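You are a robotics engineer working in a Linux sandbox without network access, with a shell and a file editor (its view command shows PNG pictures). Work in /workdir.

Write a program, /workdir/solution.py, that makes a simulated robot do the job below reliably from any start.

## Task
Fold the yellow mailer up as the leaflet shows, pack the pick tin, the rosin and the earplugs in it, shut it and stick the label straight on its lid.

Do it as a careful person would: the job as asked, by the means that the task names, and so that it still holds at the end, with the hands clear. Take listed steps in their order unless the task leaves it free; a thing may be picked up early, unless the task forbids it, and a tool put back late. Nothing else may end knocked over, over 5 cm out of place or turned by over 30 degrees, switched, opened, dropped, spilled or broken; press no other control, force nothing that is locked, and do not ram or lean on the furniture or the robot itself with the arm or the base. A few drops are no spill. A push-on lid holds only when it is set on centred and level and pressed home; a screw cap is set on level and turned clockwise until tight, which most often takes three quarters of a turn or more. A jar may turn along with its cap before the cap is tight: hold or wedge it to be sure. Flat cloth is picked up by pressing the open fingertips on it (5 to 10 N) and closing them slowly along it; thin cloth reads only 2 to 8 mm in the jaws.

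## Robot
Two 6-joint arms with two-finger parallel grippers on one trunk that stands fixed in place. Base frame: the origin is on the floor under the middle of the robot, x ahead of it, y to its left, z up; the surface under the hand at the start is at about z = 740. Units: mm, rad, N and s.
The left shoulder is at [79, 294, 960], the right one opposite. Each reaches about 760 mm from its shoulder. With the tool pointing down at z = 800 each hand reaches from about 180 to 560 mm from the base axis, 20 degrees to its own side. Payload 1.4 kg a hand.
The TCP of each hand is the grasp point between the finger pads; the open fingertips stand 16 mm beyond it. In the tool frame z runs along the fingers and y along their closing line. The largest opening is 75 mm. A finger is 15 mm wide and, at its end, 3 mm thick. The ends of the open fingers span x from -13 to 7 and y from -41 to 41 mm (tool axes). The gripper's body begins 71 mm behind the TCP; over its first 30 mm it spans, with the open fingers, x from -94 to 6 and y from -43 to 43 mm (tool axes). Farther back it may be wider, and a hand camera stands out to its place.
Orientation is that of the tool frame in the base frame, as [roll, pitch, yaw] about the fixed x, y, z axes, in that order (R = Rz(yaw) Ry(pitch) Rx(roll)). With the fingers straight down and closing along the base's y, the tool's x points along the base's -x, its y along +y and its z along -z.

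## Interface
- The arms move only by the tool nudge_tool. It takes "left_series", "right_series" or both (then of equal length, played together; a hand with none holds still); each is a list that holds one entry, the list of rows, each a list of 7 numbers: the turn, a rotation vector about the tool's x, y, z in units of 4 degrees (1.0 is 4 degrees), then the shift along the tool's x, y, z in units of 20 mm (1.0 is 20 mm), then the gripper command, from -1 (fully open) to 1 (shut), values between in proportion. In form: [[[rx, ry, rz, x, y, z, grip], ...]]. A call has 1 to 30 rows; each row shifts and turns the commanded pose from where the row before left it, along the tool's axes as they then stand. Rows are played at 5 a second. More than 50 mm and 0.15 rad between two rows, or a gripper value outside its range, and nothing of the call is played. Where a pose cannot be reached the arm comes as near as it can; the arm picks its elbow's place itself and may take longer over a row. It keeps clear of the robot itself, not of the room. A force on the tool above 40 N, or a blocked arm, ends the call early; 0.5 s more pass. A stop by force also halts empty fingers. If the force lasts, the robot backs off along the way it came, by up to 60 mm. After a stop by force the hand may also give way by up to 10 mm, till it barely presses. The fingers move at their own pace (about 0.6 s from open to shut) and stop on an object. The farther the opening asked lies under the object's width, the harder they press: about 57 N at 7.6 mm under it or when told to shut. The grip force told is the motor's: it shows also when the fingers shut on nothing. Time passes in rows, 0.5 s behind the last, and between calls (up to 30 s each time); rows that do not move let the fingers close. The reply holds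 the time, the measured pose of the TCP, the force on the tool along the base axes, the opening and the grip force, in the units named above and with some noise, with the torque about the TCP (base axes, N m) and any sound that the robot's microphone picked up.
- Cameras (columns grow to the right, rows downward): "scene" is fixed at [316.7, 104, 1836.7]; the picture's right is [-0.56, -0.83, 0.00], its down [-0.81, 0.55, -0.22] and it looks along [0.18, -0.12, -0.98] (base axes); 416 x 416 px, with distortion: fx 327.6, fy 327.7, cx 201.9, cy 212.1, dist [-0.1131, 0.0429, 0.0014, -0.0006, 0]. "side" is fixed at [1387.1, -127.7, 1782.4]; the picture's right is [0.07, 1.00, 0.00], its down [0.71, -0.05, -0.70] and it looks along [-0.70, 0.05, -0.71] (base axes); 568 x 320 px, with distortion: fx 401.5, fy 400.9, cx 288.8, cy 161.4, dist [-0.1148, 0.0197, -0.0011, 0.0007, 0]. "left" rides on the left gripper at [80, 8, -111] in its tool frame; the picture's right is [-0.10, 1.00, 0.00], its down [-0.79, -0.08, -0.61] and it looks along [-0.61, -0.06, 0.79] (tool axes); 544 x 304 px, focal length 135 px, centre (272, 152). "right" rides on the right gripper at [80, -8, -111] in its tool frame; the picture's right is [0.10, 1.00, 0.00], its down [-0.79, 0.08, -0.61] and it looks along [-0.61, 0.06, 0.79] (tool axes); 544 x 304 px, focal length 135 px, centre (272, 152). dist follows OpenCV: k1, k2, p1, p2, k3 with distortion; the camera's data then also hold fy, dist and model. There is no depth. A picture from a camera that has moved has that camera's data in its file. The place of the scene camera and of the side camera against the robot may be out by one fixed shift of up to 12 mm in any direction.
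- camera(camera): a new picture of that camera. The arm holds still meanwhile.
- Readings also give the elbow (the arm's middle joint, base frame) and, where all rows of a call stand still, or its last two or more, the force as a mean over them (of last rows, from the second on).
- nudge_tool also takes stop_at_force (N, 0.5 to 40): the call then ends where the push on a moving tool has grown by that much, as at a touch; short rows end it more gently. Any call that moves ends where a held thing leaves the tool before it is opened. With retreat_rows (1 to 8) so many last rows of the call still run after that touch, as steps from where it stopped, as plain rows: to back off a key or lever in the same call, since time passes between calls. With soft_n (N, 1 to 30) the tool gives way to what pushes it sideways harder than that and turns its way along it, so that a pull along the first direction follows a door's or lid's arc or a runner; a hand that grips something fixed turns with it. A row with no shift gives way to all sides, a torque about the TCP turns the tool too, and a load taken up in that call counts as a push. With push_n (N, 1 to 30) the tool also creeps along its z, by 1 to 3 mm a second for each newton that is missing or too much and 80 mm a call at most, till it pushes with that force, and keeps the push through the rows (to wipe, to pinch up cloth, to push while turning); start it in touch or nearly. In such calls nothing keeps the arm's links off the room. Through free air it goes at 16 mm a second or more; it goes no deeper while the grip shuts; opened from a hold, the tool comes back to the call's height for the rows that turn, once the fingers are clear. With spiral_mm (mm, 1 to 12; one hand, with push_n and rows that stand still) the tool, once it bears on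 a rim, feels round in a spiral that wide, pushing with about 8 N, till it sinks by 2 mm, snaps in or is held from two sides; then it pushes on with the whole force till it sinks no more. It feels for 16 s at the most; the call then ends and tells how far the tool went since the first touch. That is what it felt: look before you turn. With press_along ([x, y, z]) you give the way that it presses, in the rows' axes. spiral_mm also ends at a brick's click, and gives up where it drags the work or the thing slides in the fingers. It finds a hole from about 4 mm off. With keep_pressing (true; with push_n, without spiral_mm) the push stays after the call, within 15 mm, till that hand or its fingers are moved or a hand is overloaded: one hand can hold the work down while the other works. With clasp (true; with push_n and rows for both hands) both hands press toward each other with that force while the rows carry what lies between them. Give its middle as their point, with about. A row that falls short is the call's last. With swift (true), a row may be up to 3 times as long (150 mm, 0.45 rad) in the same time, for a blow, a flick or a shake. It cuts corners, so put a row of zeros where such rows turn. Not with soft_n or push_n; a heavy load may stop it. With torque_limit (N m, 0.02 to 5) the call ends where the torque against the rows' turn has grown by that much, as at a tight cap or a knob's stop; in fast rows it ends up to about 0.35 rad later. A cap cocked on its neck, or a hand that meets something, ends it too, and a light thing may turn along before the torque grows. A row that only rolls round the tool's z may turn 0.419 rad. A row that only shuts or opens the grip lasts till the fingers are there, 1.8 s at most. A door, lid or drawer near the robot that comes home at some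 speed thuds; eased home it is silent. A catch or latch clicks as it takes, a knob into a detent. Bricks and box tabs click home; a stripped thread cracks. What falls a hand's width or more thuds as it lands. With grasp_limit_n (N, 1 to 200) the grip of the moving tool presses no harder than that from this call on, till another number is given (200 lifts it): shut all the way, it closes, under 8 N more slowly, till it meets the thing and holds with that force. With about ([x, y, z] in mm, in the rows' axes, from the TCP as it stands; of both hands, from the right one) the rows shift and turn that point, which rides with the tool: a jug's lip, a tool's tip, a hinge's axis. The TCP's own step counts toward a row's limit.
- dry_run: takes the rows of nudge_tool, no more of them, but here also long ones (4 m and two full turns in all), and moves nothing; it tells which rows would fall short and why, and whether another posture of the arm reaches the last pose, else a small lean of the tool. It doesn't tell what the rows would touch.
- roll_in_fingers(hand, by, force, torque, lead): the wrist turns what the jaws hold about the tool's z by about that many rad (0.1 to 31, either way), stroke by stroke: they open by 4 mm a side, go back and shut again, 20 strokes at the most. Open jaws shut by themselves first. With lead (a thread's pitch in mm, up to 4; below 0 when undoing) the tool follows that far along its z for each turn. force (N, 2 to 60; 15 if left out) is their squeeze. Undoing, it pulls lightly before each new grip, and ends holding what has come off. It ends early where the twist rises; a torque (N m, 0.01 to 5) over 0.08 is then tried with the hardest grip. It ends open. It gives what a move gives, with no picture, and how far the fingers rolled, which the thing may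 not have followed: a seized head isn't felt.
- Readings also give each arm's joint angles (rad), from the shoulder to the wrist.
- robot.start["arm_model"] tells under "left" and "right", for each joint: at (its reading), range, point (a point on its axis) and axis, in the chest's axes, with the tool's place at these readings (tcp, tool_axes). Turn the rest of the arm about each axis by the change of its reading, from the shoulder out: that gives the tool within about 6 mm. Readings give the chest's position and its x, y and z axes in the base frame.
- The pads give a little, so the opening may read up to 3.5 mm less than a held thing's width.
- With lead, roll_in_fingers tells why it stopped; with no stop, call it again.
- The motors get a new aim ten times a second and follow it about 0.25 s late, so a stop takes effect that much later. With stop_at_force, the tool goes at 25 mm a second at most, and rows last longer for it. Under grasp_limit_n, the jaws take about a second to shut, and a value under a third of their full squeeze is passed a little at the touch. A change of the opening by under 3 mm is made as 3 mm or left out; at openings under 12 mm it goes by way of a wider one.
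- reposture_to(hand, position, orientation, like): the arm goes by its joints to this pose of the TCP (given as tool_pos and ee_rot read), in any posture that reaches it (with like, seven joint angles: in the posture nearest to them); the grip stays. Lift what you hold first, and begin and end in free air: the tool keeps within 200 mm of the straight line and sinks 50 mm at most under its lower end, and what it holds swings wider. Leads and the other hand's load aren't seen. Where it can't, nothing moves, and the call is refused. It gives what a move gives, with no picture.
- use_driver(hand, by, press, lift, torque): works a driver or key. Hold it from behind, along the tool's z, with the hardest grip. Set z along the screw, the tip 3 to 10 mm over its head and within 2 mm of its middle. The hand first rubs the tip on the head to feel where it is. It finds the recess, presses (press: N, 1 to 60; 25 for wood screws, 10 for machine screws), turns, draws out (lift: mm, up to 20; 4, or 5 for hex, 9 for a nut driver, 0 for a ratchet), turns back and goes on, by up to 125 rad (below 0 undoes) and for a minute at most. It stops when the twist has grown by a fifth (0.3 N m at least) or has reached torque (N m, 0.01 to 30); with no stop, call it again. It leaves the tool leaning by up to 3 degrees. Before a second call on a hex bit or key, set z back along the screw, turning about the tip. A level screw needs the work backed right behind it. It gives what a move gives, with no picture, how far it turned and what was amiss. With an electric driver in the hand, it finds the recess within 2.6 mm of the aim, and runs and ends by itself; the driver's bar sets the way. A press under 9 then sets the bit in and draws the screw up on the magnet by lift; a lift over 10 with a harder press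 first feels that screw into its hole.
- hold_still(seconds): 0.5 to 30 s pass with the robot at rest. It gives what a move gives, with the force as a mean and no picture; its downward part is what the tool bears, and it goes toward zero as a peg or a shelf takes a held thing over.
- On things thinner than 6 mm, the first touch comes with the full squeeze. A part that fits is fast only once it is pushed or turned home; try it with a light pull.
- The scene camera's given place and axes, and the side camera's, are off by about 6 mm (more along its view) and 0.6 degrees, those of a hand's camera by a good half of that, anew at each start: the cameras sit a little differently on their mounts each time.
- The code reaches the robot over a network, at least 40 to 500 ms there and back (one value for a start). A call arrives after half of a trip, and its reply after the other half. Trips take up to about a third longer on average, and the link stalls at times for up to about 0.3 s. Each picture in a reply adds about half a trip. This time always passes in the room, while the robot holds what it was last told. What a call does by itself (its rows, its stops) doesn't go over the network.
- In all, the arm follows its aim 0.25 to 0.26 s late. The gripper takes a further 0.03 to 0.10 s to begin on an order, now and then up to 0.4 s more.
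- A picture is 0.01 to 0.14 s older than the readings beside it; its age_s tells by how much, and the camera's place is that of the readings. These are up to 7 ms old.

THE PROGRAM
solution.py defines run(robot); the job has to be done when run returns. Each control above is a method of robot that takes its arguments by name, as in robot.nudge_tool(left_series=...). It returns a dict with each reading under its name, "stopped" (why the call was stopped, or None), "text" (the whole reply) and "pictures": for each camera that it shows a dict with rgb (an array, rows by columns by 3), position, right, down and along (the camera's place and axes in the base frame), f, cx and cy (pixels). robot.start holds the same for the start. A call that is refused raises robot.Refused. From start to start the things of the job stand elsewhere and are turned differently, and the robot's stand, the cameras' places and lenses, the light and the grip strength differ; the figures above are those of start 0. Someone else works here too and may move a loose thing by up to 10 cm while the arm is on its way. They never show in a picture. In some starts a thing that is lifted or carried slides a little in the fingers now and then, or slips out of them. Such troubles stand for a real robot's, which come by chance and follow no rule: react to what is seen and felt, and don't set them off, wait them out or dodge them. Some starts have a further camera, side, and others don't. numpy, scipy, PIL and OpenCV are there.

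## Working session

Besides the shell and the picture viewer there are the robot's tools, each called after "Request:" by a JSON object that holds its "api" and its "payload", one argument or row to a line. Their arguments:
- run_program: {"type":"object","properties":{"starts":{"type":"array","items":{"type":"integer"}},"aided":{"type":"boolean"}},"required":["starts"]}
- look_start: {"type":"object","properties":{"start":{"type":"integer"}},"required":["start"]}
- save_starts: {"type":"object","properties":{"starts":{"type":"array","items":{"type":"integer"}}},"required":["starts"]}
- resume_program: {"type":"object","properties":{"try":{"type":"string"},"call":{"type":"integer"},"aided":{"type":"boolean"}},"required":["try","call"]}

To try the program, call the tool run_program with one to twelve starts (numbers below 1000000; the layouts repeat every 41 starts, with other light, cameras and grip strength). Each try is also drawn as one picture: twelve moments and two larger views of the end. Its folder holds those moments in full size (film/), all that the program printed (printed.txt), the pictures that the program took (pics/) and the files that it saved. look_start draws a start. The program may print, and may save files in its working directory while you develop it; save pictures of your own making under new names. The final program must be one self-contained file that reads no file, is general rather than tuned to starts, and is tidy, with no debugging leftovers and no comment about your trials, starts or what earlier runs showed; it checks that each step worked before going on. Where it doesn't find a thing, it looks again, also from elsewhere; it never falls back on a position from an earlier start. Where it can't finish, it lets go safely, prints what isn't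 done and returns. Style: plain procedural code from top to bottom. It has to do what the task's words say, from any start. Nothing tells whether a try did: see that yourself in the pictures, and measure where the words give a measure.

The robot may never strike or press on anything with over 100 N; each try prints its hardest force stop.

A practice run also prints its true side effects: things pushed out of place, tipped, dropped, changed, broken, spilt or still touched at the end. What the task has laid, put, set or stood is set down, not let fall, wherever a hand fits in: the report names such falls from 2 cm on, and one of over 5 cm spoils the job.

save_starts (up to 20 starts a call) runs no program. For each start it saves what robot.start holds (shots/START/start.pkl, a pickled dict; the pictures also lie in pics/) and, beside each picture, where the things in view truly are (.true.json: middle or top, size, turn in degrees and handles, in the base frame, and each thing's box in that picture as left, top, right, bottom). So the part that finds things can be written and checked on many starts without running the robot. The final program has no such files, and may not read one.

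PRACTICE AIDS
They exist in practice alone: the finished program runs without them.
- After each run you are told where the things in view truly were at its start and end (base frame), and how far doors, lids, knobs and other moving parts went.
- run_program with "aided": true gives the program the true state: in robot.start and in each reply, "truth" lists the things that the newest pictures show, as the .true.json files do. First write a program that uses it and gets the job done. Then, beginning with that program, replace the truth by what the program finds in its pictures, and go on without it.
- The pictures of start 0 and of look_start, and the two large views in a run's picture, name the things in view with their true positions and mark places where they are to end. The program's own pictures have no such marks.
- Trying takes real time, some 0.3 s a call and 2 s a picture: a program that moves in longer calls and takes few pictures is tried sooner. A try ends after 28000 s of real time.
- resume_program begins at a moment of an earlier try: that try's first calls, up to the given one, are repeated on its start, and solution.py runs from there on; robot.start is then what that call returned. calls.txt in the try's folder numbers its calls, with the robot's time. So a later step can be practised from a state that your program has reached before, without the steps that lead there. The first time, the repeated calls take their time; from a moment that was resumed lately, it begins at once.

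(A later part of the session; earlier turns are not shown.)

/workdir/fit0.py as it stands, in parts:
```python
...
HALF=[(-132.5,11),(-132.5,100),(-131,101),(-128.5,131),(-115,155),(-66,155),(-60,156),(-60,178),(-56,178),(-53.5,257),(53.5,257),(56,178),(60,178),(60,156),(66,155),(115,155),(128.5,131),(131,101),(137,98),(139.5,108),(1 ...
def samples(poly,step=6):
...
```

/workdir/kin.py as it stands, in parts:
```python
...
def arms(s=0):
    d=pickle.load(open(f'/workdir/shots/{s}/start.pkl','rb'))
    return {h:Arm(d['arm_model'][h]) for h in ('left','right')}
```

Request:
{"api": "run_program", "payload": {
  "starts": [5,9,18,22,33],
  "aided": true
}}

```text
start 5: the program ran to its end; ended at 137 s after 84 calls; force stops 0; side effects: none; picture: runs/016_start5/film.png
truly, at the start (base frame, mm): yellow mailer middle [372.0, -95.0, 741.0], turned -97.0 degrees; pick tin middle [273.0, 215.0, 748.0], turned -95.0 degrees; yellow mailer inside top [376.0, -95.0, 743.0], turned -97.0 degrees; rosin middle [497.0, 245.0, 748.0], turned -30.0 degrees; earplugs middle [360.0, 230.0, 748.0], turned -86.0 degrees; label middle [372.0, -469.0, 815.0], turned -77.0 degrees; yellow mailer right outer wall middle [354.0, -234.0, 741.0], turned to -0.0 degrees (shut 90.0, open 0.0); yellow mailer right front ear middle [262.0, -209.0, 741.0], turned to -0.0 degrees (shut 90.0, open 0.0); yellow mailer right wall top middle [349.0, -274.0, 741.0], turned to 0.0 degrees (shut 90.0, open 0.0); yellow mailer right back ear middle [450.0, -232.0, 741.0], turned to 0.0 degrees (shut 90.0, open 0.0); yellow mailer front wall middle [277.0, -83.0, 741.0], turned to 0.0 degrees (shut 90.0, open 0.0); yellow mailer back wall middle [467.0, -107.0, 741.0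], turned to -0.0 degrees (shut 90.0, open 0.0); yellow mailer right inner wall middle [344.0, -314.0, 741.0], turned to 0.0 degrees (shut 90.0, open 0.0); yellow mailer left inner wall middle [399.0, 124.0, 741.0], turned to 0.0 degrees (shut 90.0, open 0.0); yellow mailer left front ear middle [293.0, 42.0, 741.0], turned to -0.0 degrees (shut 90.0, open 0.0); yellow mailer left wall top middle [394.0, 84.0, 741.0], turned to 0.0 degrees (shut 90.0, open 0.0)
truly, at the end (base frame, mm): yellow mailer middle [372.0, -95.0, 741.0], turned -97.0 degrees; pick tin middle [273.0, 215.0, 748.0], turned -95.0 degrees; yellow mailer inside top [376.0, -95.0, 743.0], turned -97.0 degrees; rosin middle [497.0, 245.0, 748.0], turned -30.0 degrees; earplugs middle [360.0, 230.0, 748.0], turned -86.0 degrees; label middle [372.0, -469.0, 815.0], turned -77.0 degrees; yellow mailer right inner wall middle [344.0, -314.0, 741.0], turned to 0.0 degrees (shut 90.0, open 0.0); label feeder middle [409.0, -461.0, 777.0], turned -77.0 degrees; yellow mailer right wall top middle [349.0, -274.0, 741.0], turned to 0.0 degrees (shut 90.0, open 0.0); yellow mailer right front ear middle [262.0, -209.0, 741.0], turned to -0.0 degrees (shut 90.0, open 0.0); yellow mailer right outer wall middle [354.0, -234.0, 741.0], turned to -0.0 degrees (shut 90.0, open 0.0); yellow mailer right back ear middle [450.0, -232.0, 741.0], turned to 0.0 degrees (shut 90.0, open 0.0); yellow mailer front wall middle [277.0, -83.0, 741.0], turned to 0.0 degrees (shut 90.0, open 0.0); yellow mailer left inner wall middle [399.0, 124.0, 741.0], turned to 0.0 degrees (shut 90.0, open 0.0); yellow mailer left wall top middle [394.0, 84.0, 741.0], turned to 0.0 degrees (shut 90.0, open 0.0); yellow mailer left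 front ear middle [293.0, 42.0, 741.0], turned to -0.0 degrees (shut 90.0, open 0.0)
truly, parts that move: yellow mailer right outer wall turns from 90 (shut) to 0 (open) degrees: -0 at the start, -0 to -0 on the way, -0 at the end; yellow mailer right front ear turns from 90 (shut) to 0 (open) degrees: -0 at the start, -0 to -0 on the way, -0 at the end; yellow mailer right wall top turns from 90 (shut) to 0 (open) degrees: 0 at the start, 0 to 0 on the way, 0 at the end; yellow mailer right back ear turns from 90 (shut) to 0 (open) degrees: 0 at the start, 0 to 0 on the way, 0 at the end; yellow mailer front wall turns from 90 (shut) to 0 (open) degrees: 0 at the start, 0 to 0 on the way, 0 at the end; yellow mailer back wall turns from 90 (shut) to 0 (open) degrees: -0 at the start, -0 to -0 on the way, -0 at the end; yellow mailer right inner wall turns from 90 (shut) to 0 (open) degrees: 0 at the start, 0 to 0 on the way, 0 at the end; yellow mailer left inner wall turns from 90 (shut) to 0 (open) degrees: 0 at the start, 0 to 0 on the way, 0 at the end

start 9: the program ran to its end; ended at 159 s after 84 calls; force stops 0; side effects: none; picture: runs/016_start9/film.png
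truly, at the start (base frame, mm): yellow mailer middle [342.0, -113.0, 741.0], turned -73.0 degrees; pick tin middle [254.0, 283.0, 748.0], turned -121.0 degrees; yellow mailer inside top [346.0, -112.0, 743.0], turned -73.0 degrees; rosin middle [495.0, 343.0, 748.0], turned 67.0 degrees; earplugs middle [362.0, 280.0, 748.0], turned -96.0 degrees; label middle [329.0, -460.0, 815.0], turned -79.0 degrees; yellow mailer front wall middle [250.0, -140.0, 741.0], turned to 0.0 degrees (shut 90.0, open 0.0); yellow mailer back wall middle [434.0, -85.0, 741.0], turned to -0.0 degrees (shut 90.0, open 0.0); yellow mailer left front ear middle [215.0, -19.0, 741.0], turned to -0.0 degrees (shut 90.0, open 0.0); yellow mailer left outer wall middle [302.0, 22.0, 741.0], turned to -0.0 degrees (shut 90.0, open 0.0); yellow mailer right front ear middle [287.0, -261.0, 741.0], turned to -0.0 degrees (shut 90.0, open 0.0); yellow mailer right outer wall middle [382.0, -248.0, 741.0], turned to -0.0 degrees (shut 90.0, open 0.0); yellow mailer left inner wall middle [279.0, 98.0, 741.0], turned to 0.0 degrees (shut 90.0, open 0.0); yellow mailer left wall top middle [290.0, 60.0, 741.0], turned to 0.0 degrees (shut 90.0, open 0.0); yellow mailer left back ear middle [397.0, 35.0, 741.0], turned to 0.0 degrees (shut 90.0, open 0.0); yellow mailer right back ear middle [469.0, -207.0, 741.0], turned to 0.0 degrees (shut 90.0, open 0.0)
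truly, at the end (base frame, mm): yellow mailer middle [342.0, -113.0, 741.0], turned -73.0 degrees; pick tin middle [254.0, 283.0, 748.0], turned -121.0 degrees; yellow mailer inside top [346.0, -112.0, 743.0], turned -73.0 degrees; rosin middle [495.0, 343.0, 748.0], turned 67.0 degrees; earplugs middle [362.0, 280.0, 748.0], turned -96.0 degrees; label middle [329.0, -460.0, 815.0], turned -79.0 degrees; label feeder middle [366.0, -452.0, 777.0], turned -79.0 degrees; yellow mailer right front ear middle [287.0, -261.0, 741.0], turned to -0.0 degrees (shut 90.0, open 0.0); yellow mailer right inner wall middle [405.0, -324.0, 741.0], turned to 0.0 degrees (shut 90.0, open 0.0); yellow mailer right wall top middle [394.0, -286.0, 741.0], turned to 0.0 degrees (shut 90.0, open 0.0); yellow mailer right outer wall middle [382.0, -248.0, 741.0], turned to -0.0 degrees (shut 90.0, open 0.0); yellow mailer front wall middle [250.0, -140.0, 741.0], turned to 0.0 degrees (shut 90.0, open 0.0); yellow mailer left inner wall middle [279.0, 98.0, 741.0], turned to 0.0 degrees (shut 90.0, open 0.0); yellow mailer right back ear middle [469.0, -207.0, 741.0], turned to 0.0 degrees (shut 90.0, open 0.0); yellow mailer left wall top middle [290.0, 60.0, 741.0], turned to 0.0 degrees (shut 90.0, open 0.0)
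truly, parts that move: yellow mailer front wall turns from 90 (shut) to 0 (open) degrees: 0 at the start, 0 to 0 on the way, 0 at the end; yellow mailer back wall turns from 90 (shut) to 0 (open) degrees: -0 at the start, -0 to -0 on the way, -0 at the end; yellow mailer left front ear turns from 90 (shut) to 0 (open) degrees: -0 at the start, -0 to -0 on the way, -0 at the end; yellow mailer left outer wall turns from 90 (shut) to 0 (open) degrees: -0 at the start, -0 to -0 on the way, -0 at the end; yellow mailer right front ear turns from 90 (shut) to 0 (open) degrees: -0 at the start, -0 to -0 on the way, -0 at the end; yellow mailer right outer wall turns from 90 (shut) to 0 (open) degrees: -0 at the start, -0 to -0 on the way, -0 at the end; yellow mailer left inner wall turns from 90 (shut) to 0 (open) degrees: 0 at the start, 0 to 0 on the way, 0 at the end; yellow mailer left wall top turns from 90 (shut) to 0 (open) degrees: 0 at the start, 0 to 0 on the way, 0 at the end

start 18: the program ran to its end; ended at 153 s after 84 calls; force stops 0; side effects: none; picture: runs/016_start18/film.png
truly, at the start (base frame, mm): yellow mailer middle [419.0, -24.0, 741.0], turned -107.0 degrees; pick tin middle [315.0, 361.0, 748.0], turned -82.0 degrees; yellow mailer inside top [423.0, -25.0, 743.0], turned -107.0 degrees; rosin middle [547.0, 400.0, 748.0], turned 3.0 degrees; earplugs middle [433.0, 296.0, 748.0], turned -71.0 degrees; label middle [412.0, -400.0, 815.0], turned -101.0 degrees; label feeder middle [449.0, -407.0, 777.0], turned -101.0 degrees; yellow mailer left inner wall middle [484.0, 187.0, 741.0], turned to 0.0 degrees (shut 90.0, open 0.0); yellow mailer left front ear middle [366.0, 125.0, 741.0], turned to -0.0 degrees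 (shut 90.0, open 0.0); yellow mailer right inner wall middle [354.0, -235.0, 741.0], turned to 0.0 degrees (shut 90.0, open 0.0); yellow mailer left wall top middle [473.0, 149.0, 741.0], turned to 0.0 degrees (shut 90.0, open 0.0); yellow mailer left outer wall middle [461.0, 110.0, 741.0], turned to -0.0 degrees (shut 90.0, open 0.0); yellow mailer right wall top middle [366.0, -197.0, 741.0], turned to 0.0 degrees (shut 90.0, open 0.0); yellow mailer right outer wall middle [378.0, -158.0, 741.0], turned to -0.0 degrees (shut 90.0, open 0.0); yellow mailer front wall middle [328.0, 4.0, 741.0], turned to 0.0 degrees (shut 90.0, open 0.0); yellow mailer right front ear middle [291.0, -117.0, 741.0], turned to -0.0 degrees (shut 90.0, open 0.0)
truly, at the end (base frame, mm): yellow mailer middle [419.0, -24.0, 741.0], turned -107.0 degrees; pick tin middle [315.0, 361.0, 748.0], turned -82.0 degrees; yellow mailer inside top [423.0, -25.0, 743.0], turned -107.0 degrees; rosin middle [547.0, 400.0, 748.0], turned 3.0 degrees; earplugs middle [433.0, 296.0, 748.0], turned -71.0 degrees; label middle [412.0, -400.0, 815.0], turned -101.0 degrees; label feeder middle [449.0, -407.0, 777.0], turned -101.0 degrees; yellow mailer right inner wall middle [354.0, -235.0, 741.0], turned to 0.0 degrees (shut 90.0, open 0.0); yellow mailer right wall top middle [366.0, -197.0, 741.0], turned to 0.0 degrees (shut 90.0, open 0.0); yellow mailer right front ear middle [291.0, -117.0, 741.0], turned to -0.0 degrees (shut 90.0, open 0.0); yellow mailer right outer wall middle [378.0, -158.0, 741.0], turned to -0.0 degrees (shut 90.0, open 0.0); yellow mailer left front ear middle [366.0, 125.0, 741.0], turned to -0.0 degrees (shut 90.0, open 0.0); yellow mailer right back ear middle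 [472.0, -173.0, 741.0], turned to 0.0 degrees (shut 90.0, open 0.0); yellow mailer left inner wall middle [484.0, 187.0, 741.0], turned to 0.0 degrees (shut 90.0, open 0.0); yellow mailer left wall top middle [473.0, 149.0, 741.0], turned to 0.0 degrees (shut 90.0, open 0.0)
truly, parts that move: yellow mailer left inner wall turns from 90 (shut) to 0 (open) degrees: 0 at the start, 0 to 0 on the way, 0 at the end; yellow mailer left front ear turns from 90 (shut) to 0 (open) degrees: -0 at the start, -0 to -0 on the way, -0 at the end; yellow mailer right inner wall turns from 90 (shut) to 0 (open) degrees: 0 at the start, 0 to 0 on the way, 0 at the end; yellow mailer left wall top turns from 90 (shut) to 0 (open) degrees: 0 at the start, 0 to 0 on the way, 0 at the end; yellow mailer left outer wall turns from 90 (shut) to 0 (open) degrees: -0 at the start, -0 to -0 on the way, -0 at the end; yellow mailer right wall top turns from 90 (shut) to 0 (open) degrees: 0 at the start, 0 to 0 on the way, 0 at the end; yellow mailer right outer wall turns from 90 (shut) to 0 (open) degrees: -0 at the start, -0 to -0 on the way, -0 at the end; yellow mailer front wall turns from 90 (shut) to 0 (open) degrees: 0 at the start, 0 to 0 on the way, 0 at the end

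start 22: the program ran to its end; ended at 139 s after 84 calls; force stops 0; side effects: none; picture: runs/016_start22/film.png
truly, at the start (base frame, mm): yellow mailer middle [402.0, -88.0, 741.0], turned -89.0 degrees; pick tin middle [314.0, 307.0, 748.0], turned -103.0 degrees; yellow mailer inside top [406.0, -88.0, 743.0], turned -89.0 degrees; rosin middle [522.0, 300.0, 748.0], turned 20.0 degrees; earplugs middle [409.0, 286.0, 748.0], turned -73.0 degrees; label middle [388.0, -455.0, 815.0], turned -80.0 degrees; yellow mailer left inner wall middle [398.0, 133.0, 741.0], turned to 0.0 degrees (shut 90.0, open 0.0); yellow mailer left wall top middle [399.0, 93.0, 741.0], turned to 0.0 degrees (shut 90.0, open 0.0); yellow mailer front wall middle [306.0, -90.0, 741.0], turned to 0.0 degrees (shut 90.0, open 0.0); yellow mailer left outer wall middle [400.0, 53.0, 741.0], turned to -0.0 degrees (shut 90.0, open 0.0); yellow mailer left front ear middle [305.0, 37.0, 741.0], turned to -0.0 degrees (shut 90.0, open 0.0); yellow mailer left back ear middle [494.0, 40.0, 741.0], turned to 0.0 degrees (shut 90.0, open 0.0); yellow mailer right front ear middle [310.0, -216.0, 741.0], turned to -0.0 degrees (shut 90.0, open 0.0); yellow mailer right outer wall middle [405.0, -228.0, 741.0], turned to -0.0 degrees (shut 90.0, open 0.0); yellow mailer back wall middle [498.0, -86.0, 741.0], turned to -0.0 degrees (shut 90.0, open 0.0); yellow mailer right wall top middle [406.0, -269.0, 741.0], turned to 0.0 degrees (shut 90.0, open 0.0)
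truly, at the end (base frame, mm): yellow mailer middle [402.0, -88.0, 741.0], turned -89.0 degrees; pick tin middle [314.0, 307.0, 748.0], turned -103.0 degrees; yellow mailer inside top [406.0, -88.0, 743.0], turned -89.0 degrees; rosin middle [522.0, 300.0, 748.0], turned 20.0 degrees; earplugs middle [409.0, 286.0, 748.0], turned -73.0 degrees; label middle [388.0, -455.0, 815.0], turned -80.0 degrees; label feeder middle [425.0, -448.0, 777.0], turned -80.0 degrees; yellow mailer right front ear middle [310.0, -216.0, 741.0], turned to -0.0 degrees (shut 90.0, open 0.0); yellow mailer right inner wall middle [406.0, -308.0, 741.0], turned to 0.0 degrees (shut 90.0, open 0.0); yellow mailer right wall top middle [406.0, -269.0, 741.0], turned to 0.0 degrees (shut 90.0, open 0.0); yellow mailer right outer wall middle [405.0, -228.0, 741.0], turned to -0.0 degrees (shut 90.0, open 0.0); yellow mailer left inner wall middle [398.0, 133.0, 741.0], turned to 0.0 degrees (shut 90.0, open 0.0); yellow mailer front wall middle [306.0, -90.0, 741.0], turned to 0.0 degrees (shut 90.0, open 0.0); yellow mailer right back ear middle [499.0, -212.0, 741.0], turned to 0.0 degrees (shut 90.0, open 0.0); yellow mailer left wall top middle [399.0, 93.0, 741.0], turned to 0.0 degrees (shut 90.0, open 0.0); yellow mailer left front ear middle [305.0, 37.0, 741.0], turned to -0.0 degrees (shut 90.0, open 0.0)
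truly, parts that move: yellow mailer left inner wall turns from 90 (shut) to 0 (open) degrees: 0 at the start, 0 to 0 on the way, 0 at the end; yellow mailer left wall top turns from 90 (shut) to 0 (open) degrees: 0 at the start, 0 to 0 on the way, 0 at the end; yellow mailer front wall turns from 90 (shut) to 0 (open) degrees: 0 at the start, 0 to 0 on the way, 0 at the end; yellow mailer left outer wall turns from 90 (shut) to 0 (open) degrees: -0 at the start, -0 to -0 on the way, -0 at the end; yellow mailer left front ear turns from 90 (shut) to 0 (open) degrees: -0 at the start, -0 to -0 on the way, -0 at the end; yellow mailer left back ear turns from 90 (shut) to 0 (open) degrees: 0 at the start, 0 to 0 on the way, 0 at the end; yellow mailer right front ear turns from 90 (shut) to 0 (open) degrees: -0 at the start, -0 to -0 on the way, -0 at the end; yellow mailer right outer wall turns from 90 (shut) to 0 (open) degrees: -0 at the start, -0 to -0 on the way, -0 at the end

start 33: the program ran to its end; ended at 148 s after 84 calls; force stops 0; side effects: none; picture: runs/016_start33/film.png
truly, at the start (base frame, mm): yellow mailer middle [409.0, -47.0, 741.0], turned -100.0 degrees; pick tin middle [346.0, 303.0, 748.0], turned -104.0 degrees; yellow mailer inside top [413.0, -48.0, 743.0], turned -100.0 degrees; rosin middle [543.0, 272.0, 748.0], turned -123.0 degrees; earplugs middle [427.0, 269.0, 748.0], turned -90.0 degrees; label middle [420.0, -455.0, 815.0], turned -105.0 degrees; yellow mailer front wall middle [315.0, -31.0, 741.0], turned to 0.0 degrees (shut 90.0, open 0.0); yellow mailer right front ear middle [295.0, -156.0, 741.0], turned to -0.0 degrees (shut 90.0, open 0.0); yellow mailer left front ear middle [337.0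, 94.0, 741.0], turned to -0.0 degrees (shut 90.0, open 0.0); yellow mailer left inner wall middle [446.0, 171.0, 741.0], turned to 0.0 degrees (shut 90.0, open 0.0); yellow mailer left wall top middle [440.0, 131.0, 741.0], turned to 0.0 degrees (shut 90.0, open 0.0); yellow mailer right outer wall middle [386.0, -185.0, 741.0], turned to -0.0 degrees (shut 90.0, open 0.0); yellow mailer left outer wall middle [433.0, 92.0, 741.0], turned to -0.0 degrees (shut 90.0, open 0.0); yellow mailer right wall top middle [379.0, -225.0, 741.0], turned to 0.0 degrees (shut 90.0, open 0.0); yellow mailer back wall middle [504.0, -63.0, 741.0], turned to -0.0 degrees (shut 90.0, open 0.0); yellow mailer right back ear middle [482.0, -187.0, 741.0], turned to 0.0 degrees (shut 90.0, open 0.0)
truly, at the end (base frame, mm): yellow mailer middle [409.0, -47.0, 741.0], turned -100.0 degrees; pick tin middle [346.0, 303.0, 748.0], turned -104.0 degrees; yellow mailer inside top [413.0, -48.0, 743.0], turned -100.0 degrees; rosin middle [543.0, 272.0, 748.0], turned -123.0 degrees; earplugs middle [427.0, 269.0, 748.0], turned -90.0 degrees; label middle [420.0, -455.0, 815.0], turned -105.0 degrees; yellow mailer right inner wall middle [373.0, -264.0, 741.0], turned to 0.0 degrees (shut 90.0, open 0.0); label feeder middle [457.0, -465.0, 777.0], turned -105.0 degrees; yellow mailer right wall top middle [379.0, -225.0, 741.0], turned to 0.0 degrees (shut 90.0, open 0.0); yellow mailer right front ear middle [295.0, -156.0, 741.0], turned to -0.0 degrees (shut 90.0, open 0.0); yellow mailer right outer wall middle [386.0, -185.0, 741.0], turned to -0.0 degrees (shut 90.0, open 0.0); yellow mailer right back ear middle [482.0, -187.0, 741.0], turned to 0.0 degrees (shut 90.0, open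 0.0); yellow mailer left inner wall middle [446.0, 171.0, 741.0], turned to 0.0 degrees (shut 90.0, open 0.0); yellow mailer left front ear middle [337.0, 94.0, 741.0], turned to -0.0 degrees (shut 90.0, open 0.0); yellow mailer left wall top middle [440.0, 131.0, 741.0], turned to 0.0 degrees (shut 90.0, open 0.0)
truly, parts that move: yellow mailer front wall turns from 90 (shut) to 0 (open) degrees: 0 at the start, 0 to 0 on the way, 0 at the end; yellow mailer right front ear turns from 90 (shut) to 0 (open) degrees: -0 at the start, -0 to -0 on the way, -0 at the end; yellow mailer left front ear turns from 90 (shut) to 0 (open) degrees: -0 at the start, -0 to -0 on the way, -0 at the end; yellow mailer left inner wall turns from 90 (shut) to 0 (open) degrees: 0 at the start, 0 to 0 on the way, 0 at the end; yellow mailer left wall top turns from 90 (shut) to 0 (open) degrees: 0 at the start, 0 to 0 on the way, 0 at the end; yellow mailer right outer wall turns from 90 (shut) to 0 (open) degrees: -0 at the start, -0 to -0 on the way, -0 at the end; yellow mailer left outer wall turns from 90 (shut) to 0 (open) degrees: -0 at the start, -0 to -0 on the way, -0 at the end; yellow mailer right wall top turns from 90 (shut) to 0 (open) degrees: 0 at the start, 0 to 0 on the way, 0 at the end
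```

```bash
cd /workdir; for r in $(ls -d runs/* | tail -5); do echo $r; tail -1 $r/out.txt; done
```

```text
runs/016_start18
114.0
runs/016_start22
108.2
runs/016_start33
111.0
runs/016_start5
104.7
runs/016_start9
120.0
```

```bash
cd /workdir; ls; echo ------; cat kin.py; echo ------; cat dev.py
```

```text
__pycache__
cam.py
dev.py
fit0.py
kin.py
pics
runs
shots
show.py
solution.py
start0
truth.py
v
------
import numpy as np, pickle
from scipy.spatial.transform import Rotation as Rot
IDX=[0,1,3,4,5,6]
def rotv(v): return Rot.from_rotvec(v).as_matrix()
def rvec(R): return Rot.from_matrix(R).as_rotvec()
def axrot(a,t):
    x,y,z=a; c,s=np.cos(t),np.sin(t); C=1-c
    return np.array([[c+x*x*C,x*y*C-z*s,x*z*C+y*s],[y*x*C+z*s,c+y*y*C,y*z*C-x*s],[z*x*C-y*s,z*y*C+x*s,c+z*z*C]])
def Rx(d): return axrot((1,0,0),np.radians(d))
def Ry(d): return axrot((0,1,0),np.radians(d))
def Rz(d): return axrot((0,0,1),np.radians(d))
DOWN=np.diag([-1.,1,-1])
class Arm:
    def __init__(s,m):
        s.q0=np.array(m['at'])[IDX]; s.lim=np.array(m['range'])[IDX]
        s.P=np.array(m['point'])[IDX]+[0,0,960]; A=np.array(m['axis'])[IDX]; s.A=A/np.linalg.norm(A,axis=1)[:,None]
        s.t=np.array(m['tcp'])+[0,0,960]; u,_,v=np.linalg.svd(np.array(m['tool_axes']).T); s.R=u@v
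    def fk(s,q,full=False):
        R=np.eye(3);t=np.zeros(3);Ps=[];As=[]
        for i in range(6):
            Ps.append(R@s.P[i]+t);As.append(R@s.A[i])
            Q=axrot(s.A[i],q[i]-s.q0[i]); t=t+R@(s.P[i]-Q@s.P[i]); R=R@Q
        p=R@s.t+t; R=R@s.R
        if not full: return p,R
        Ps=np.array(Ps);As=np.array(As)
        return p,R,np.vstack([np.cross(As,p-Ps).T,As.T]),Ps
    def ik(s,p,R,q=None,clip=True,n=60):
        q=s.q0.copy() if q is None else np.array(q,float)
        W=np.array([1,1,1,200,200,200.])
        for i in range(n):
            p1,R1,J,_=s.fk(q,True); e=np.r_[p-p1,rvec(R@R1.T)]*W
            if np.linalg.norm(e)<0.02: break
            J=J*W[:,None]; d=np.linalg.solve(J.T@J+25*np.eye(6),J.T@e); d*=min(1,0.4/np.abs(d).max()); q=q+d
            if clip: q=np.clip(q,s.lim[:,0],s.lim[:,1])
        return q,np.linalg.norm(e)
def arms(s=0):
    d=pickle.load(open(f'/workdir/shots/{s}/start.pkl','rb'))
    return {h:Arm(d['arm_model'][h]) for h in ('left','right')}
------
import numpy as np, pickle, os, time
from kin import *
H=('left','right')
class Dev:
    """development harness: tracks commanded poses, logs every call"""
    def __init__(s,robot,resume=None):
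        s.robot=robot; s.r=robot.start; s.log=[]; s.n=0; s.arm=arms(0)
        s.cmd={h:s.pose(h) for h in H}; s.grip={h:-1. for h in H}; s.v={}
        if resume:
            L=pickle.load(open(f'/workdir/runs/{resume[0]}/log.pkl','rb'))
            e=[x for x in L if x['n']==resume[1]][-1]
            s.cmd=dict(e['cmd']); s.grip=dict(e['grip']); s.n=resume[1]; s.r=e.get('reading',e['r']); s.v=e.get('v',{}); s.log=[x for x in L if x['n']<=s.n]
        s.f=open('out.txt','w'); s.t0=time.time()
    def p(s,*a):
        print(*[np.round(x,1).tolist() if isinstance(x,(np.ndarray,float)) else x for x in a],file=s.f); s.f.flush()
    def pose(s,h,r=None):
        r=r or s.r
        return np.array(r[h+'_tool_pos']),Rot.from_euler('xyz',r[h+'_ee_rot']).as_matrix()
    def q(s,h): return np.array(s.r[h+'_joint angles'])[IDX]
    def F(s,h): return np.array(s.r.get(h+'_mean force',s.r[h+'_contact_force']))
    def rec(s,kind,r,**k):
        s.n+=1; s.log.append(dict(n=s.n,kind=kind,r=r,cmd=dict(s.cmd),grip=dict(s.grip),v=pickle.loads(pickle.dumps(s.v)),**k))
    def save(s): pickle.dump(s.log,open('log.pkl','wb'))
    def pic(s,c):
        r=s.robot.camera(camera=c); s.rec('pic',r,cam=c,reading=s.r); s.last=r; return r['pictures'][c]
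    def play(s,paths,grips={},**kw):
        """paths: hand -> list of (p,R) commanded poses, one per row"""
        n=max(len(v) for v in paths.values())
        for h,P in paths.items():
            q=s.q(h)
            for p,R in P:
                q,e=s.arm[h].ik(p,R,q)
                if e>2: raise RuntimeError(f'{h} unreachable {np.round(p)} q={np.round(q,2)} e={e:.1f}')
        for k in range(0,n,30):
            args={}
            for h,P in paths.items():
                P=P+[P[-1]]*(n-len(P)); rows=[]; p,R=s.cmd[h]
                g=grips.get(h,s.grip[h]); s.grip[h]=g
                for p1,R1 in P[k:k+30]:
                    rows.append([*map(float,np.degrees(rvec(R.T@R1))/4),*map(float,R.T@(p1-p)/20),float(g)]); p,R=p1,R1
                s.cmd[h]=(p,R); args[h+'_series']=[rows]
            s.r=s.robot.nudge_tool(**args,**kw)
            if s.r['stopped']:
                for h in paths: s.cmd[h]=s.pose(h); [s.v.pop(k+h,0) for k in ('w','qd','sg')]
            s.rec('move',s.r,kw=kw)
            if 'out of reach' in s.r['text']: raise RuntimeError([l for l in s.r['text'].split('\n') if 'out of reach' in l])
            odd=[l for l in s.r['text'].split('\n') if not l.startswith(('left_','right_','time','chest','stops so','stopped in','left joints','right joints'))]
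            if odd or s.r['stopped']: s.p('  !',s.n,s.r['stopped'],odd)
        return s.r
    def line(s,a,b,step=35,ast=0.13,n=1):
        (p0,R0),(p1,R1)=a,b; p1=np.array(p1,float); rv=rvec(R0.T@R1)
        n=int(max(n,np.ceil(np.linalg.norm(p1-p0)/step),np.ceil(np.linalg.norm(rv)/ast)))
        return [(p0+(p1-p0)*t,R0@rotv(rv*t)) for t in np.arange(1,n+1)/n]
    def go(s,tg,grips={},step=35,still=0,**kw):
        P={}
        for h,t in tg.items():
            t=t if isinstance(t,list) else [t]; a=s.cmd[h]; P[h]=[]
            for b in t: P[h]+=s.line(a,b,step); a=P[h][-1]
        n=max(len(v) for v in P.values())
        P={h:v+[v[-1]]*(n-len(v)+still) for h,v in P.items()}
        return s.play(P,grips,**kw)
    def truth(s):
        return {t['name'].replace('yellow mailer ',''):t for t in s.log[-1]['r'].get('truth',{}).get('things',[])} if isinstance(s.log[-1]['r'].get('truth'),dict) else {t['name'].replace('yellow mailer ',''):t for t in s.log[-1]['r'].get('truth',[])}
    def angles(s):
        return {''.join(w[0] for w in k.split()):t['now'] for k,t in s.truth().items() if 'now' in t}
def tool(yaw=0,tilt=0,roll=0,spin=0):
    """tool pointing down, leaning its fingers toward azimuth yaw by tilt"""
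    return Rz(yaw)@Rx(roll)@Ry(-tilt)@DOWN@Rz(spin)
def at(P,R,tip=(0,0,16)): return np.array(P,float)-R@np.array(tip,float),R
def tipof(d,h,tip=(0,0,16)):
    p,R=d.pose(h); return p+R@np.array(tip,float)
def G(mm): return 1-2*mm/75
KP=np.array([80,80,80,10,10,10.]); FR=np.array([4,14,14,10,7,8])*1e-3
def ffpath(d,h,poses,forces,tip,fr=1.):
    """command poses that give the wanted poses while the tip pushes with the wanted forces"""
    a=d.arm[h]; q=d.v.get('qd'+h); q=d.q(h) if q is None else q; sg=d.v.get('sg'+h,np.zeros(6)); out=[]
    for (p,R),F in zip(poses,forces):
        q1,e=a.ik(p,R,q)
        if e>2: raise RuntimeError(f'{h} unreachable {np.round(p)} q={np.round(q1,2)}')
        sg=np.clip(sg+(q1-q)/0.004,-1,1); q=q1
        J=a.fk(q,True)[2]; F=np.array(F,float); tau=J[:3].T@F/1000+J[3:].T@np.cross(R@np.array(tip,float)/1000,F)
        out.append(a.fk(q+tau/KP+fr*FR*sg))
    d.v['qd'+h]=q; d.v['sg'+h]=sg
    return out
def mv(d,tg,grips={},step=30,still=0,**kw):
    """tg: hand -> list of (tip point,R,force,tip offset)"""
    P={}
    for h,W in tg.items():
        W=W if isinstance(W,list) else [W]
        last=d.v.get('w'+h); poses=[];Fs=[]
        for w in W:
            X,R,F,tip=np.array(w[0],float),w[1],np.array(w[2],float),np.array(w[3],float)
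            p0,R0,F0=last if last else (*d.cmd[h],np.zeros(3))
            seg=d.line((p0+R0@tip,R0),(X,R),step,0.11,int(np.ceil(np.linalg.norm(F-F0)/4)) or 1)
            poses+=[(p-R1@tip,R1) for p,R1 in seg]; Fs+=[F0+(F-F0)*(i+1)/len(seg) for i in range(len(seg))]
            last=(*poses[-1],F)
        d.v['w'+h]=last; P[h]=ffpath(d,h,poses,Fs,tip)
    n=max(len(v) for v in P.values())
    return d.play({h:v+[v[-1]]*(n-len(v)+still) for h,v in P.items()},grips,**kw)
Z3=(0,0,0); TIP=(-3,0,16)
```

```bash
cd /workdir; cat cam.py; echo -----; cat fit0.py; echo -----; cat show.py; echo -----; cat truth.py; echo -----; cat solution.py; ls runs; ls runs/016_start5 | head -30
```

```text
import numpy as np,cv2
from kin import *
def camR(p): 
    u,_,v=np.linalg.svd(np.array([p['right'],p['down'],p['along']]).T); return u@v
def project(p,X,pose=None):
    c,R=pose if pose else (np.array(p['position']),camR(p))
    Y=(np.asarray(X,float)-c)@R; z=np.maximum(Y[...,2],1e-3); x=Y[...,0]/z; y=Y[...,1]/z
    if 'dist' in p:
        k1,k2,p1,p2,k3=p['dist']; r=np.minimum(x*x+y*y,1.5); f=1+k1*r+k2*r*r
        x,y=x*f+2*p1*x*y+p2*(r+2*x*x),y*f+p1*(r+2*y*y)+2*p2*x*y
    return np.stack([p['f']*x+p['cx'],p.get('fy',p['f'])*y+p['cy']],-1)
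def rectify(p,c,yaw,z,xr,yr,s=2,pose=None):
    X,Y=np.meshgrid(np.arange(xr[1],xr[0],-1/s),np.arange(yr[1],yr[0],-1/s),indexing='ij')
    W=np.stack([X,Y,0*X],-1)@Rz(yaw).T+[c[0],c[1],z]
    uv=project(p,W,pose).astype('f4')
    return cv2.remap(p['rgb'],uv[...,0],uv[...,1],cv2.INTER_CUBIC)
-----
from cam import *
from scipy.ndimage import map_coordinates as mc, gaussian_filter as G
HALF=[(-132.5,11),(-132.5,100),(-131,101),(-128.5,131),(-115,155),(-66,155),(-60,156),(-60,178),(-56,178),(-53.5,257),(53.5,257),(56,178),(60,178),(60,156),(66,155),(115,155),(128.5,131),(131,101),(137,98),(139.5,108),(149,125),(165,142),(184,156),(219,156),(241,93),(249,87),(296,87),(310,81),(315,68),(315,0)]
def samples(poly,step=6):
    P=[];N=[]
    for sg in (1,-1):
        for a,b in zip(poly[:-1],poly[1:]):
            a=np.array(a,float);b=np.array(b,float);l=np.linalg.norm(b-a)
            if l<12: continue
            n=max(1,int(l/step)); t=(b-a)/l
            for u in (np.arange(n)+.5)/n:
                P.append((a+(b-a)*u)*[1,sg]);N.append(np.array([-t[1],t[0]])*[1,sg])
    return np.c_[P,np.zeros(len(P))],np.c_[N,np.zeros(len(N))]
def yel(a):
    a=a.astype('f4'); return np.clip((a[...,1]*.5+a[...,0]*.5-a[...,2])/(a[...,0]*.5+a[...,1]*.5+15),0,1)
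def fit(p,P,N,pose,ranges=(25,14,8,4,3,2.5)):
    Y=yel(p['rgb']); c,R=pose; V=p['rgb'][...,0].astype('f4')
    for rg in ranges:
        u=project(p,P,(c,R)); T=np.cross(N,[0,0,1]); t=project(p,P+T*.5,(c,R))-u; n=project(p,P+N*.5,(c,R))-u
        t/=np.linalg.norm(t,axis=1)[:,None]+1e-9; n-=t*(n*t).sum(1)[:,None]; n/=np.linalg.norm(n,axis=1)[:,None]+1e-9
        s=np.arange(-rg-2,rg+2.01,.5); S=u[:,None]+n[:,None]*s[None,:,None]
        v=mc(Y,[S[...,1],S[...,0]],order=1,cval=np.nan); b=mc(V,[S[...,1],S[...,0]],order=1,cval=0)
        g=(v[:,:-8]-v[:,8:])*(v[:,:-8]>.55)*(b[:,8:]>70)*(b[:,:-8]>70); g=np.nan_to_num(g)
        g2=np.nan_to_num(v[:,3:-5]-v[:,5:-3])*(g>.25)
        k=g2.argmax(1); ok=(g2.max(1)>.1)&((P-c)@R[:,2]>20)
        w=np.clip(g2,0,None)**2*(np.abs(np.arange(g2.shape[1])-k[:,None])<=2); off=(w*s[4:-4]).sum(1)/(w.sum(1)+1e-9)
        tg=(u+n*off[:,None])[ok]; nn=n[ok]; Q=P[ok]
        if ok.sum()<10: return None
        for it in range(5):
            f=lambda x:((project(p,Q,(c+x[:3],rotv(x[3:]/200)@R))-tg)*nn).sum(1)
            r=f(np.zeros(6)); J=np.array([f(e*.1)-r for e in np.eye(6)]).T/.1
            w=1/(1+(r/(rg/5))**2)
            x=-np.linalg.solve(J.T@(J*w[:,None])+1e-3*np.eye(6),J.T@(w*r)); c=c+x[:3];R=rotv(x[3:]/200)@R
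    cov=np.linalg.inv(J.T@(J*w[:,None])+1e-3*np.eye(6))
    return (c,R),ok.sum(),np.median(np.abs(r)),np.sqrt(np.diag(cov))*.5
-----
import sys,pickle,glob,cv2,numpy as np
# show.py [run] [indices|all] : montage of the program's own pictures
run=sorted(glob.glob('/workdir/runs/*'))[-1] if len(sys.argv)<2 or sys.argv[1]=='-' else glob.glob(f'/workdir/runs/{sys.argv[1]}*')[0]
L=pickle.load(open(run+'/log.pkl','rb')); P=[e for e in L if e['kind']=='pic']
sel=eval('P['+sys.argv[2]+']') if len(sys.argv)>2 and ':' in sys.argv[2] else [e for e in P if str(e['n']) in sys.argv[2].split(',')] if len(sys.argv)>2 else P[-6:]
from cam import *
T=[]
for e in sel:
    p=e['r']['pictures'][e['cam']];a=p['rgb']
    if e['cam'] in('side','scene'):
        u=project(p,np.array([400,0,790.]));a=cv2.warpAffine(a,np.float32([[2,0,272-2*u[0]],[0,2,152-2*u[1]]]),(544,304),flags=cv2.INTER_CUBIC)
    a=(255*(a/255)**.75).astype('u1'); cv2.putText(a,f"{e['n']} {e['cam']}",(3,15),0,.5,(0,255,255)); T.append(a)
n=3 if len(T)>4 else 2
while len(T)%n: T.append(T[0]*0)
cv2.imwrite('/workdir/v/m.png',np.vstack([np.hstack(T[i:i+n]) for i in range(0,len(T),n)])[...,::-1])
-----
import json,glob,pickle,numpy as np
def things(s):
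    th={}
    for f in glob.glob(f'/workdir/shots/{s}/pics/*.true.json'):
        for t in json.load(open(f))['things']: th[t['name']]=t
    return th
def start(s): return pickle.load(open(f'/workdir/shots/{s}/start.pkl','rb'))
-----
import sys; sys.path.insert(0,'/workdir')
from dev import *
def run(robot):
    d=Dev(robot)
    try:
        M=np.array(d.robot.start['truth'][0]['centre'])
        d.go({'left':((200,420,960),tool(20)),'right':((200,-420,960),tool(-20))})
        d.pic('scene')
        rng=np.random.default_rng(int(M[0]))
        for h,sg in (('left',1),('right',-1)):
            k=0
            while k<20:
                p=np.array([M[0]+rng.uniform(-60,200),M[1]+sg*rng.uniform(-60,220),rng.uniform(790,900)])
                R=tool(rng.uniform(-60,10)*sg,rng.uniform(-10,35),rng.uniform(-25,25),rng.uniform(-100,100))
                q,e=d.arm[h].ik(p,R,d.q(h))
                if e>0.1 or np.any(q<d.arm[h].lim[:,0]+0.1) or np.any(q>d.arm[h].lim[:,1]-0.1) or p[0]<330: continue
                look=(p+R@[80,0,-111]); ax=R@[-.61,0,.79]; hit=look+ax*(743-look[2])/ax[2]
                if np.linalg.norm(hit[:2]-M[:2]-[60,0])>190: continue
                try: d.go({h:(p,R)},still=2)
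                except RuntimeError as e: d.cmd[h]=d.pose(h); continue
                k+=1; d.pic(h)
            d.go({h:[(d.cmd[h][0]*[1,1,0]+[0,0,900],tool(-30*sg,20)),((200,sg*420,960),tool(20*sg))]})
        d.p(time.time()-d.t0)
    finally: d.save()
003_start0
004_start2
005_start2
006_start2
007_start2
008_start2
009_start2
010_start2
011_start2
012_start2
013_start2
014_start2
015_start2
016_start18
016_start22
016_start33
016_start5
016_start9
calls.txt
film
film.png
log.pkl
out.txt
pics
printed.txt
solution.py
```

View /workdir/start0/pics/000_side.png

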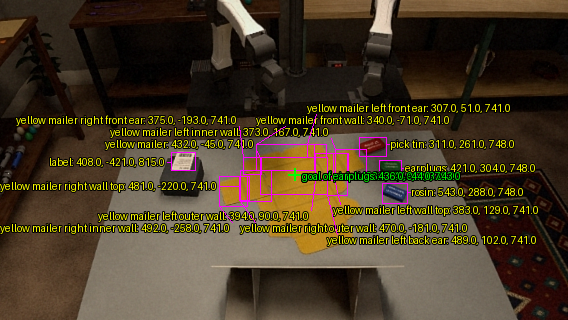

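```bash
cd /workdir; cat > cal1.py <<'E'
import pickle,glob
from fit0 import *
A=arms(0)
P0,N0=samples(HALF)
out={}
for run in sorted(glob.glob('runs/016_*')):
    L=pickle.load(open(run+'/log.pkl','rb'))
    tr=None
    for e in L:
        t=e['r'].get('truth')
        if t:
            for x in t:
                if x['name']=='yellow mailer': tr=tr or x
    print(run,tr)
    c=np.array(tr['centre']); yaw=tr.get('yaw',tr.get('turn'))
    break
e=[e for e in L if e['kind']=='pic'][3]; print(e['reading'].keys()); p=e['r']['pictures'][e['cam']]; print({k:v for k,v in p.items() if k!='rgb'})
E
python cal1.py
```

```text
runs/016_start18 {'name': 'yellow mailer', 'centre': [419.0, -24.0, 741.0], 'size': [206.0, 118.0, 3.0], 'yaw': -107.0, 'tilt': 0, 'foot_top_z': [740.0, 743.0]}
dict_keys(['stopped', 'text', 'time', 'left_tool_pos', 'left_ee_rot', 'left_contact_force', 'left_mean force', 'left_wrist_torque', 'left_opening', 'left_grip_force', 'left_joint angles', 'left_elbow', 'right_tool_pos', 'right_ee_rot', 'right_contact_force', 'right_mean force', 'right_wrist_torque', 'right_opening', 'right_grip_force', 'right_joint angles', 'right_elbow', "left joints allow a turn about the tool's z of", 'chest position', 'chest axes', 'truth', 'pictures'])
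{'position': array([347. ,  13. , 926.5]), 'right': array([-0.1489,  0.9847, -0.091 ]), 'down': array([0.7774, 0.1735, 0.6046]), 'along': array([ 0.6111,  0.0193, -0.7913]), 'f': 135.0, 'cx': 272.0, 'cy': 152.0, 'age_s': 0.017}
```

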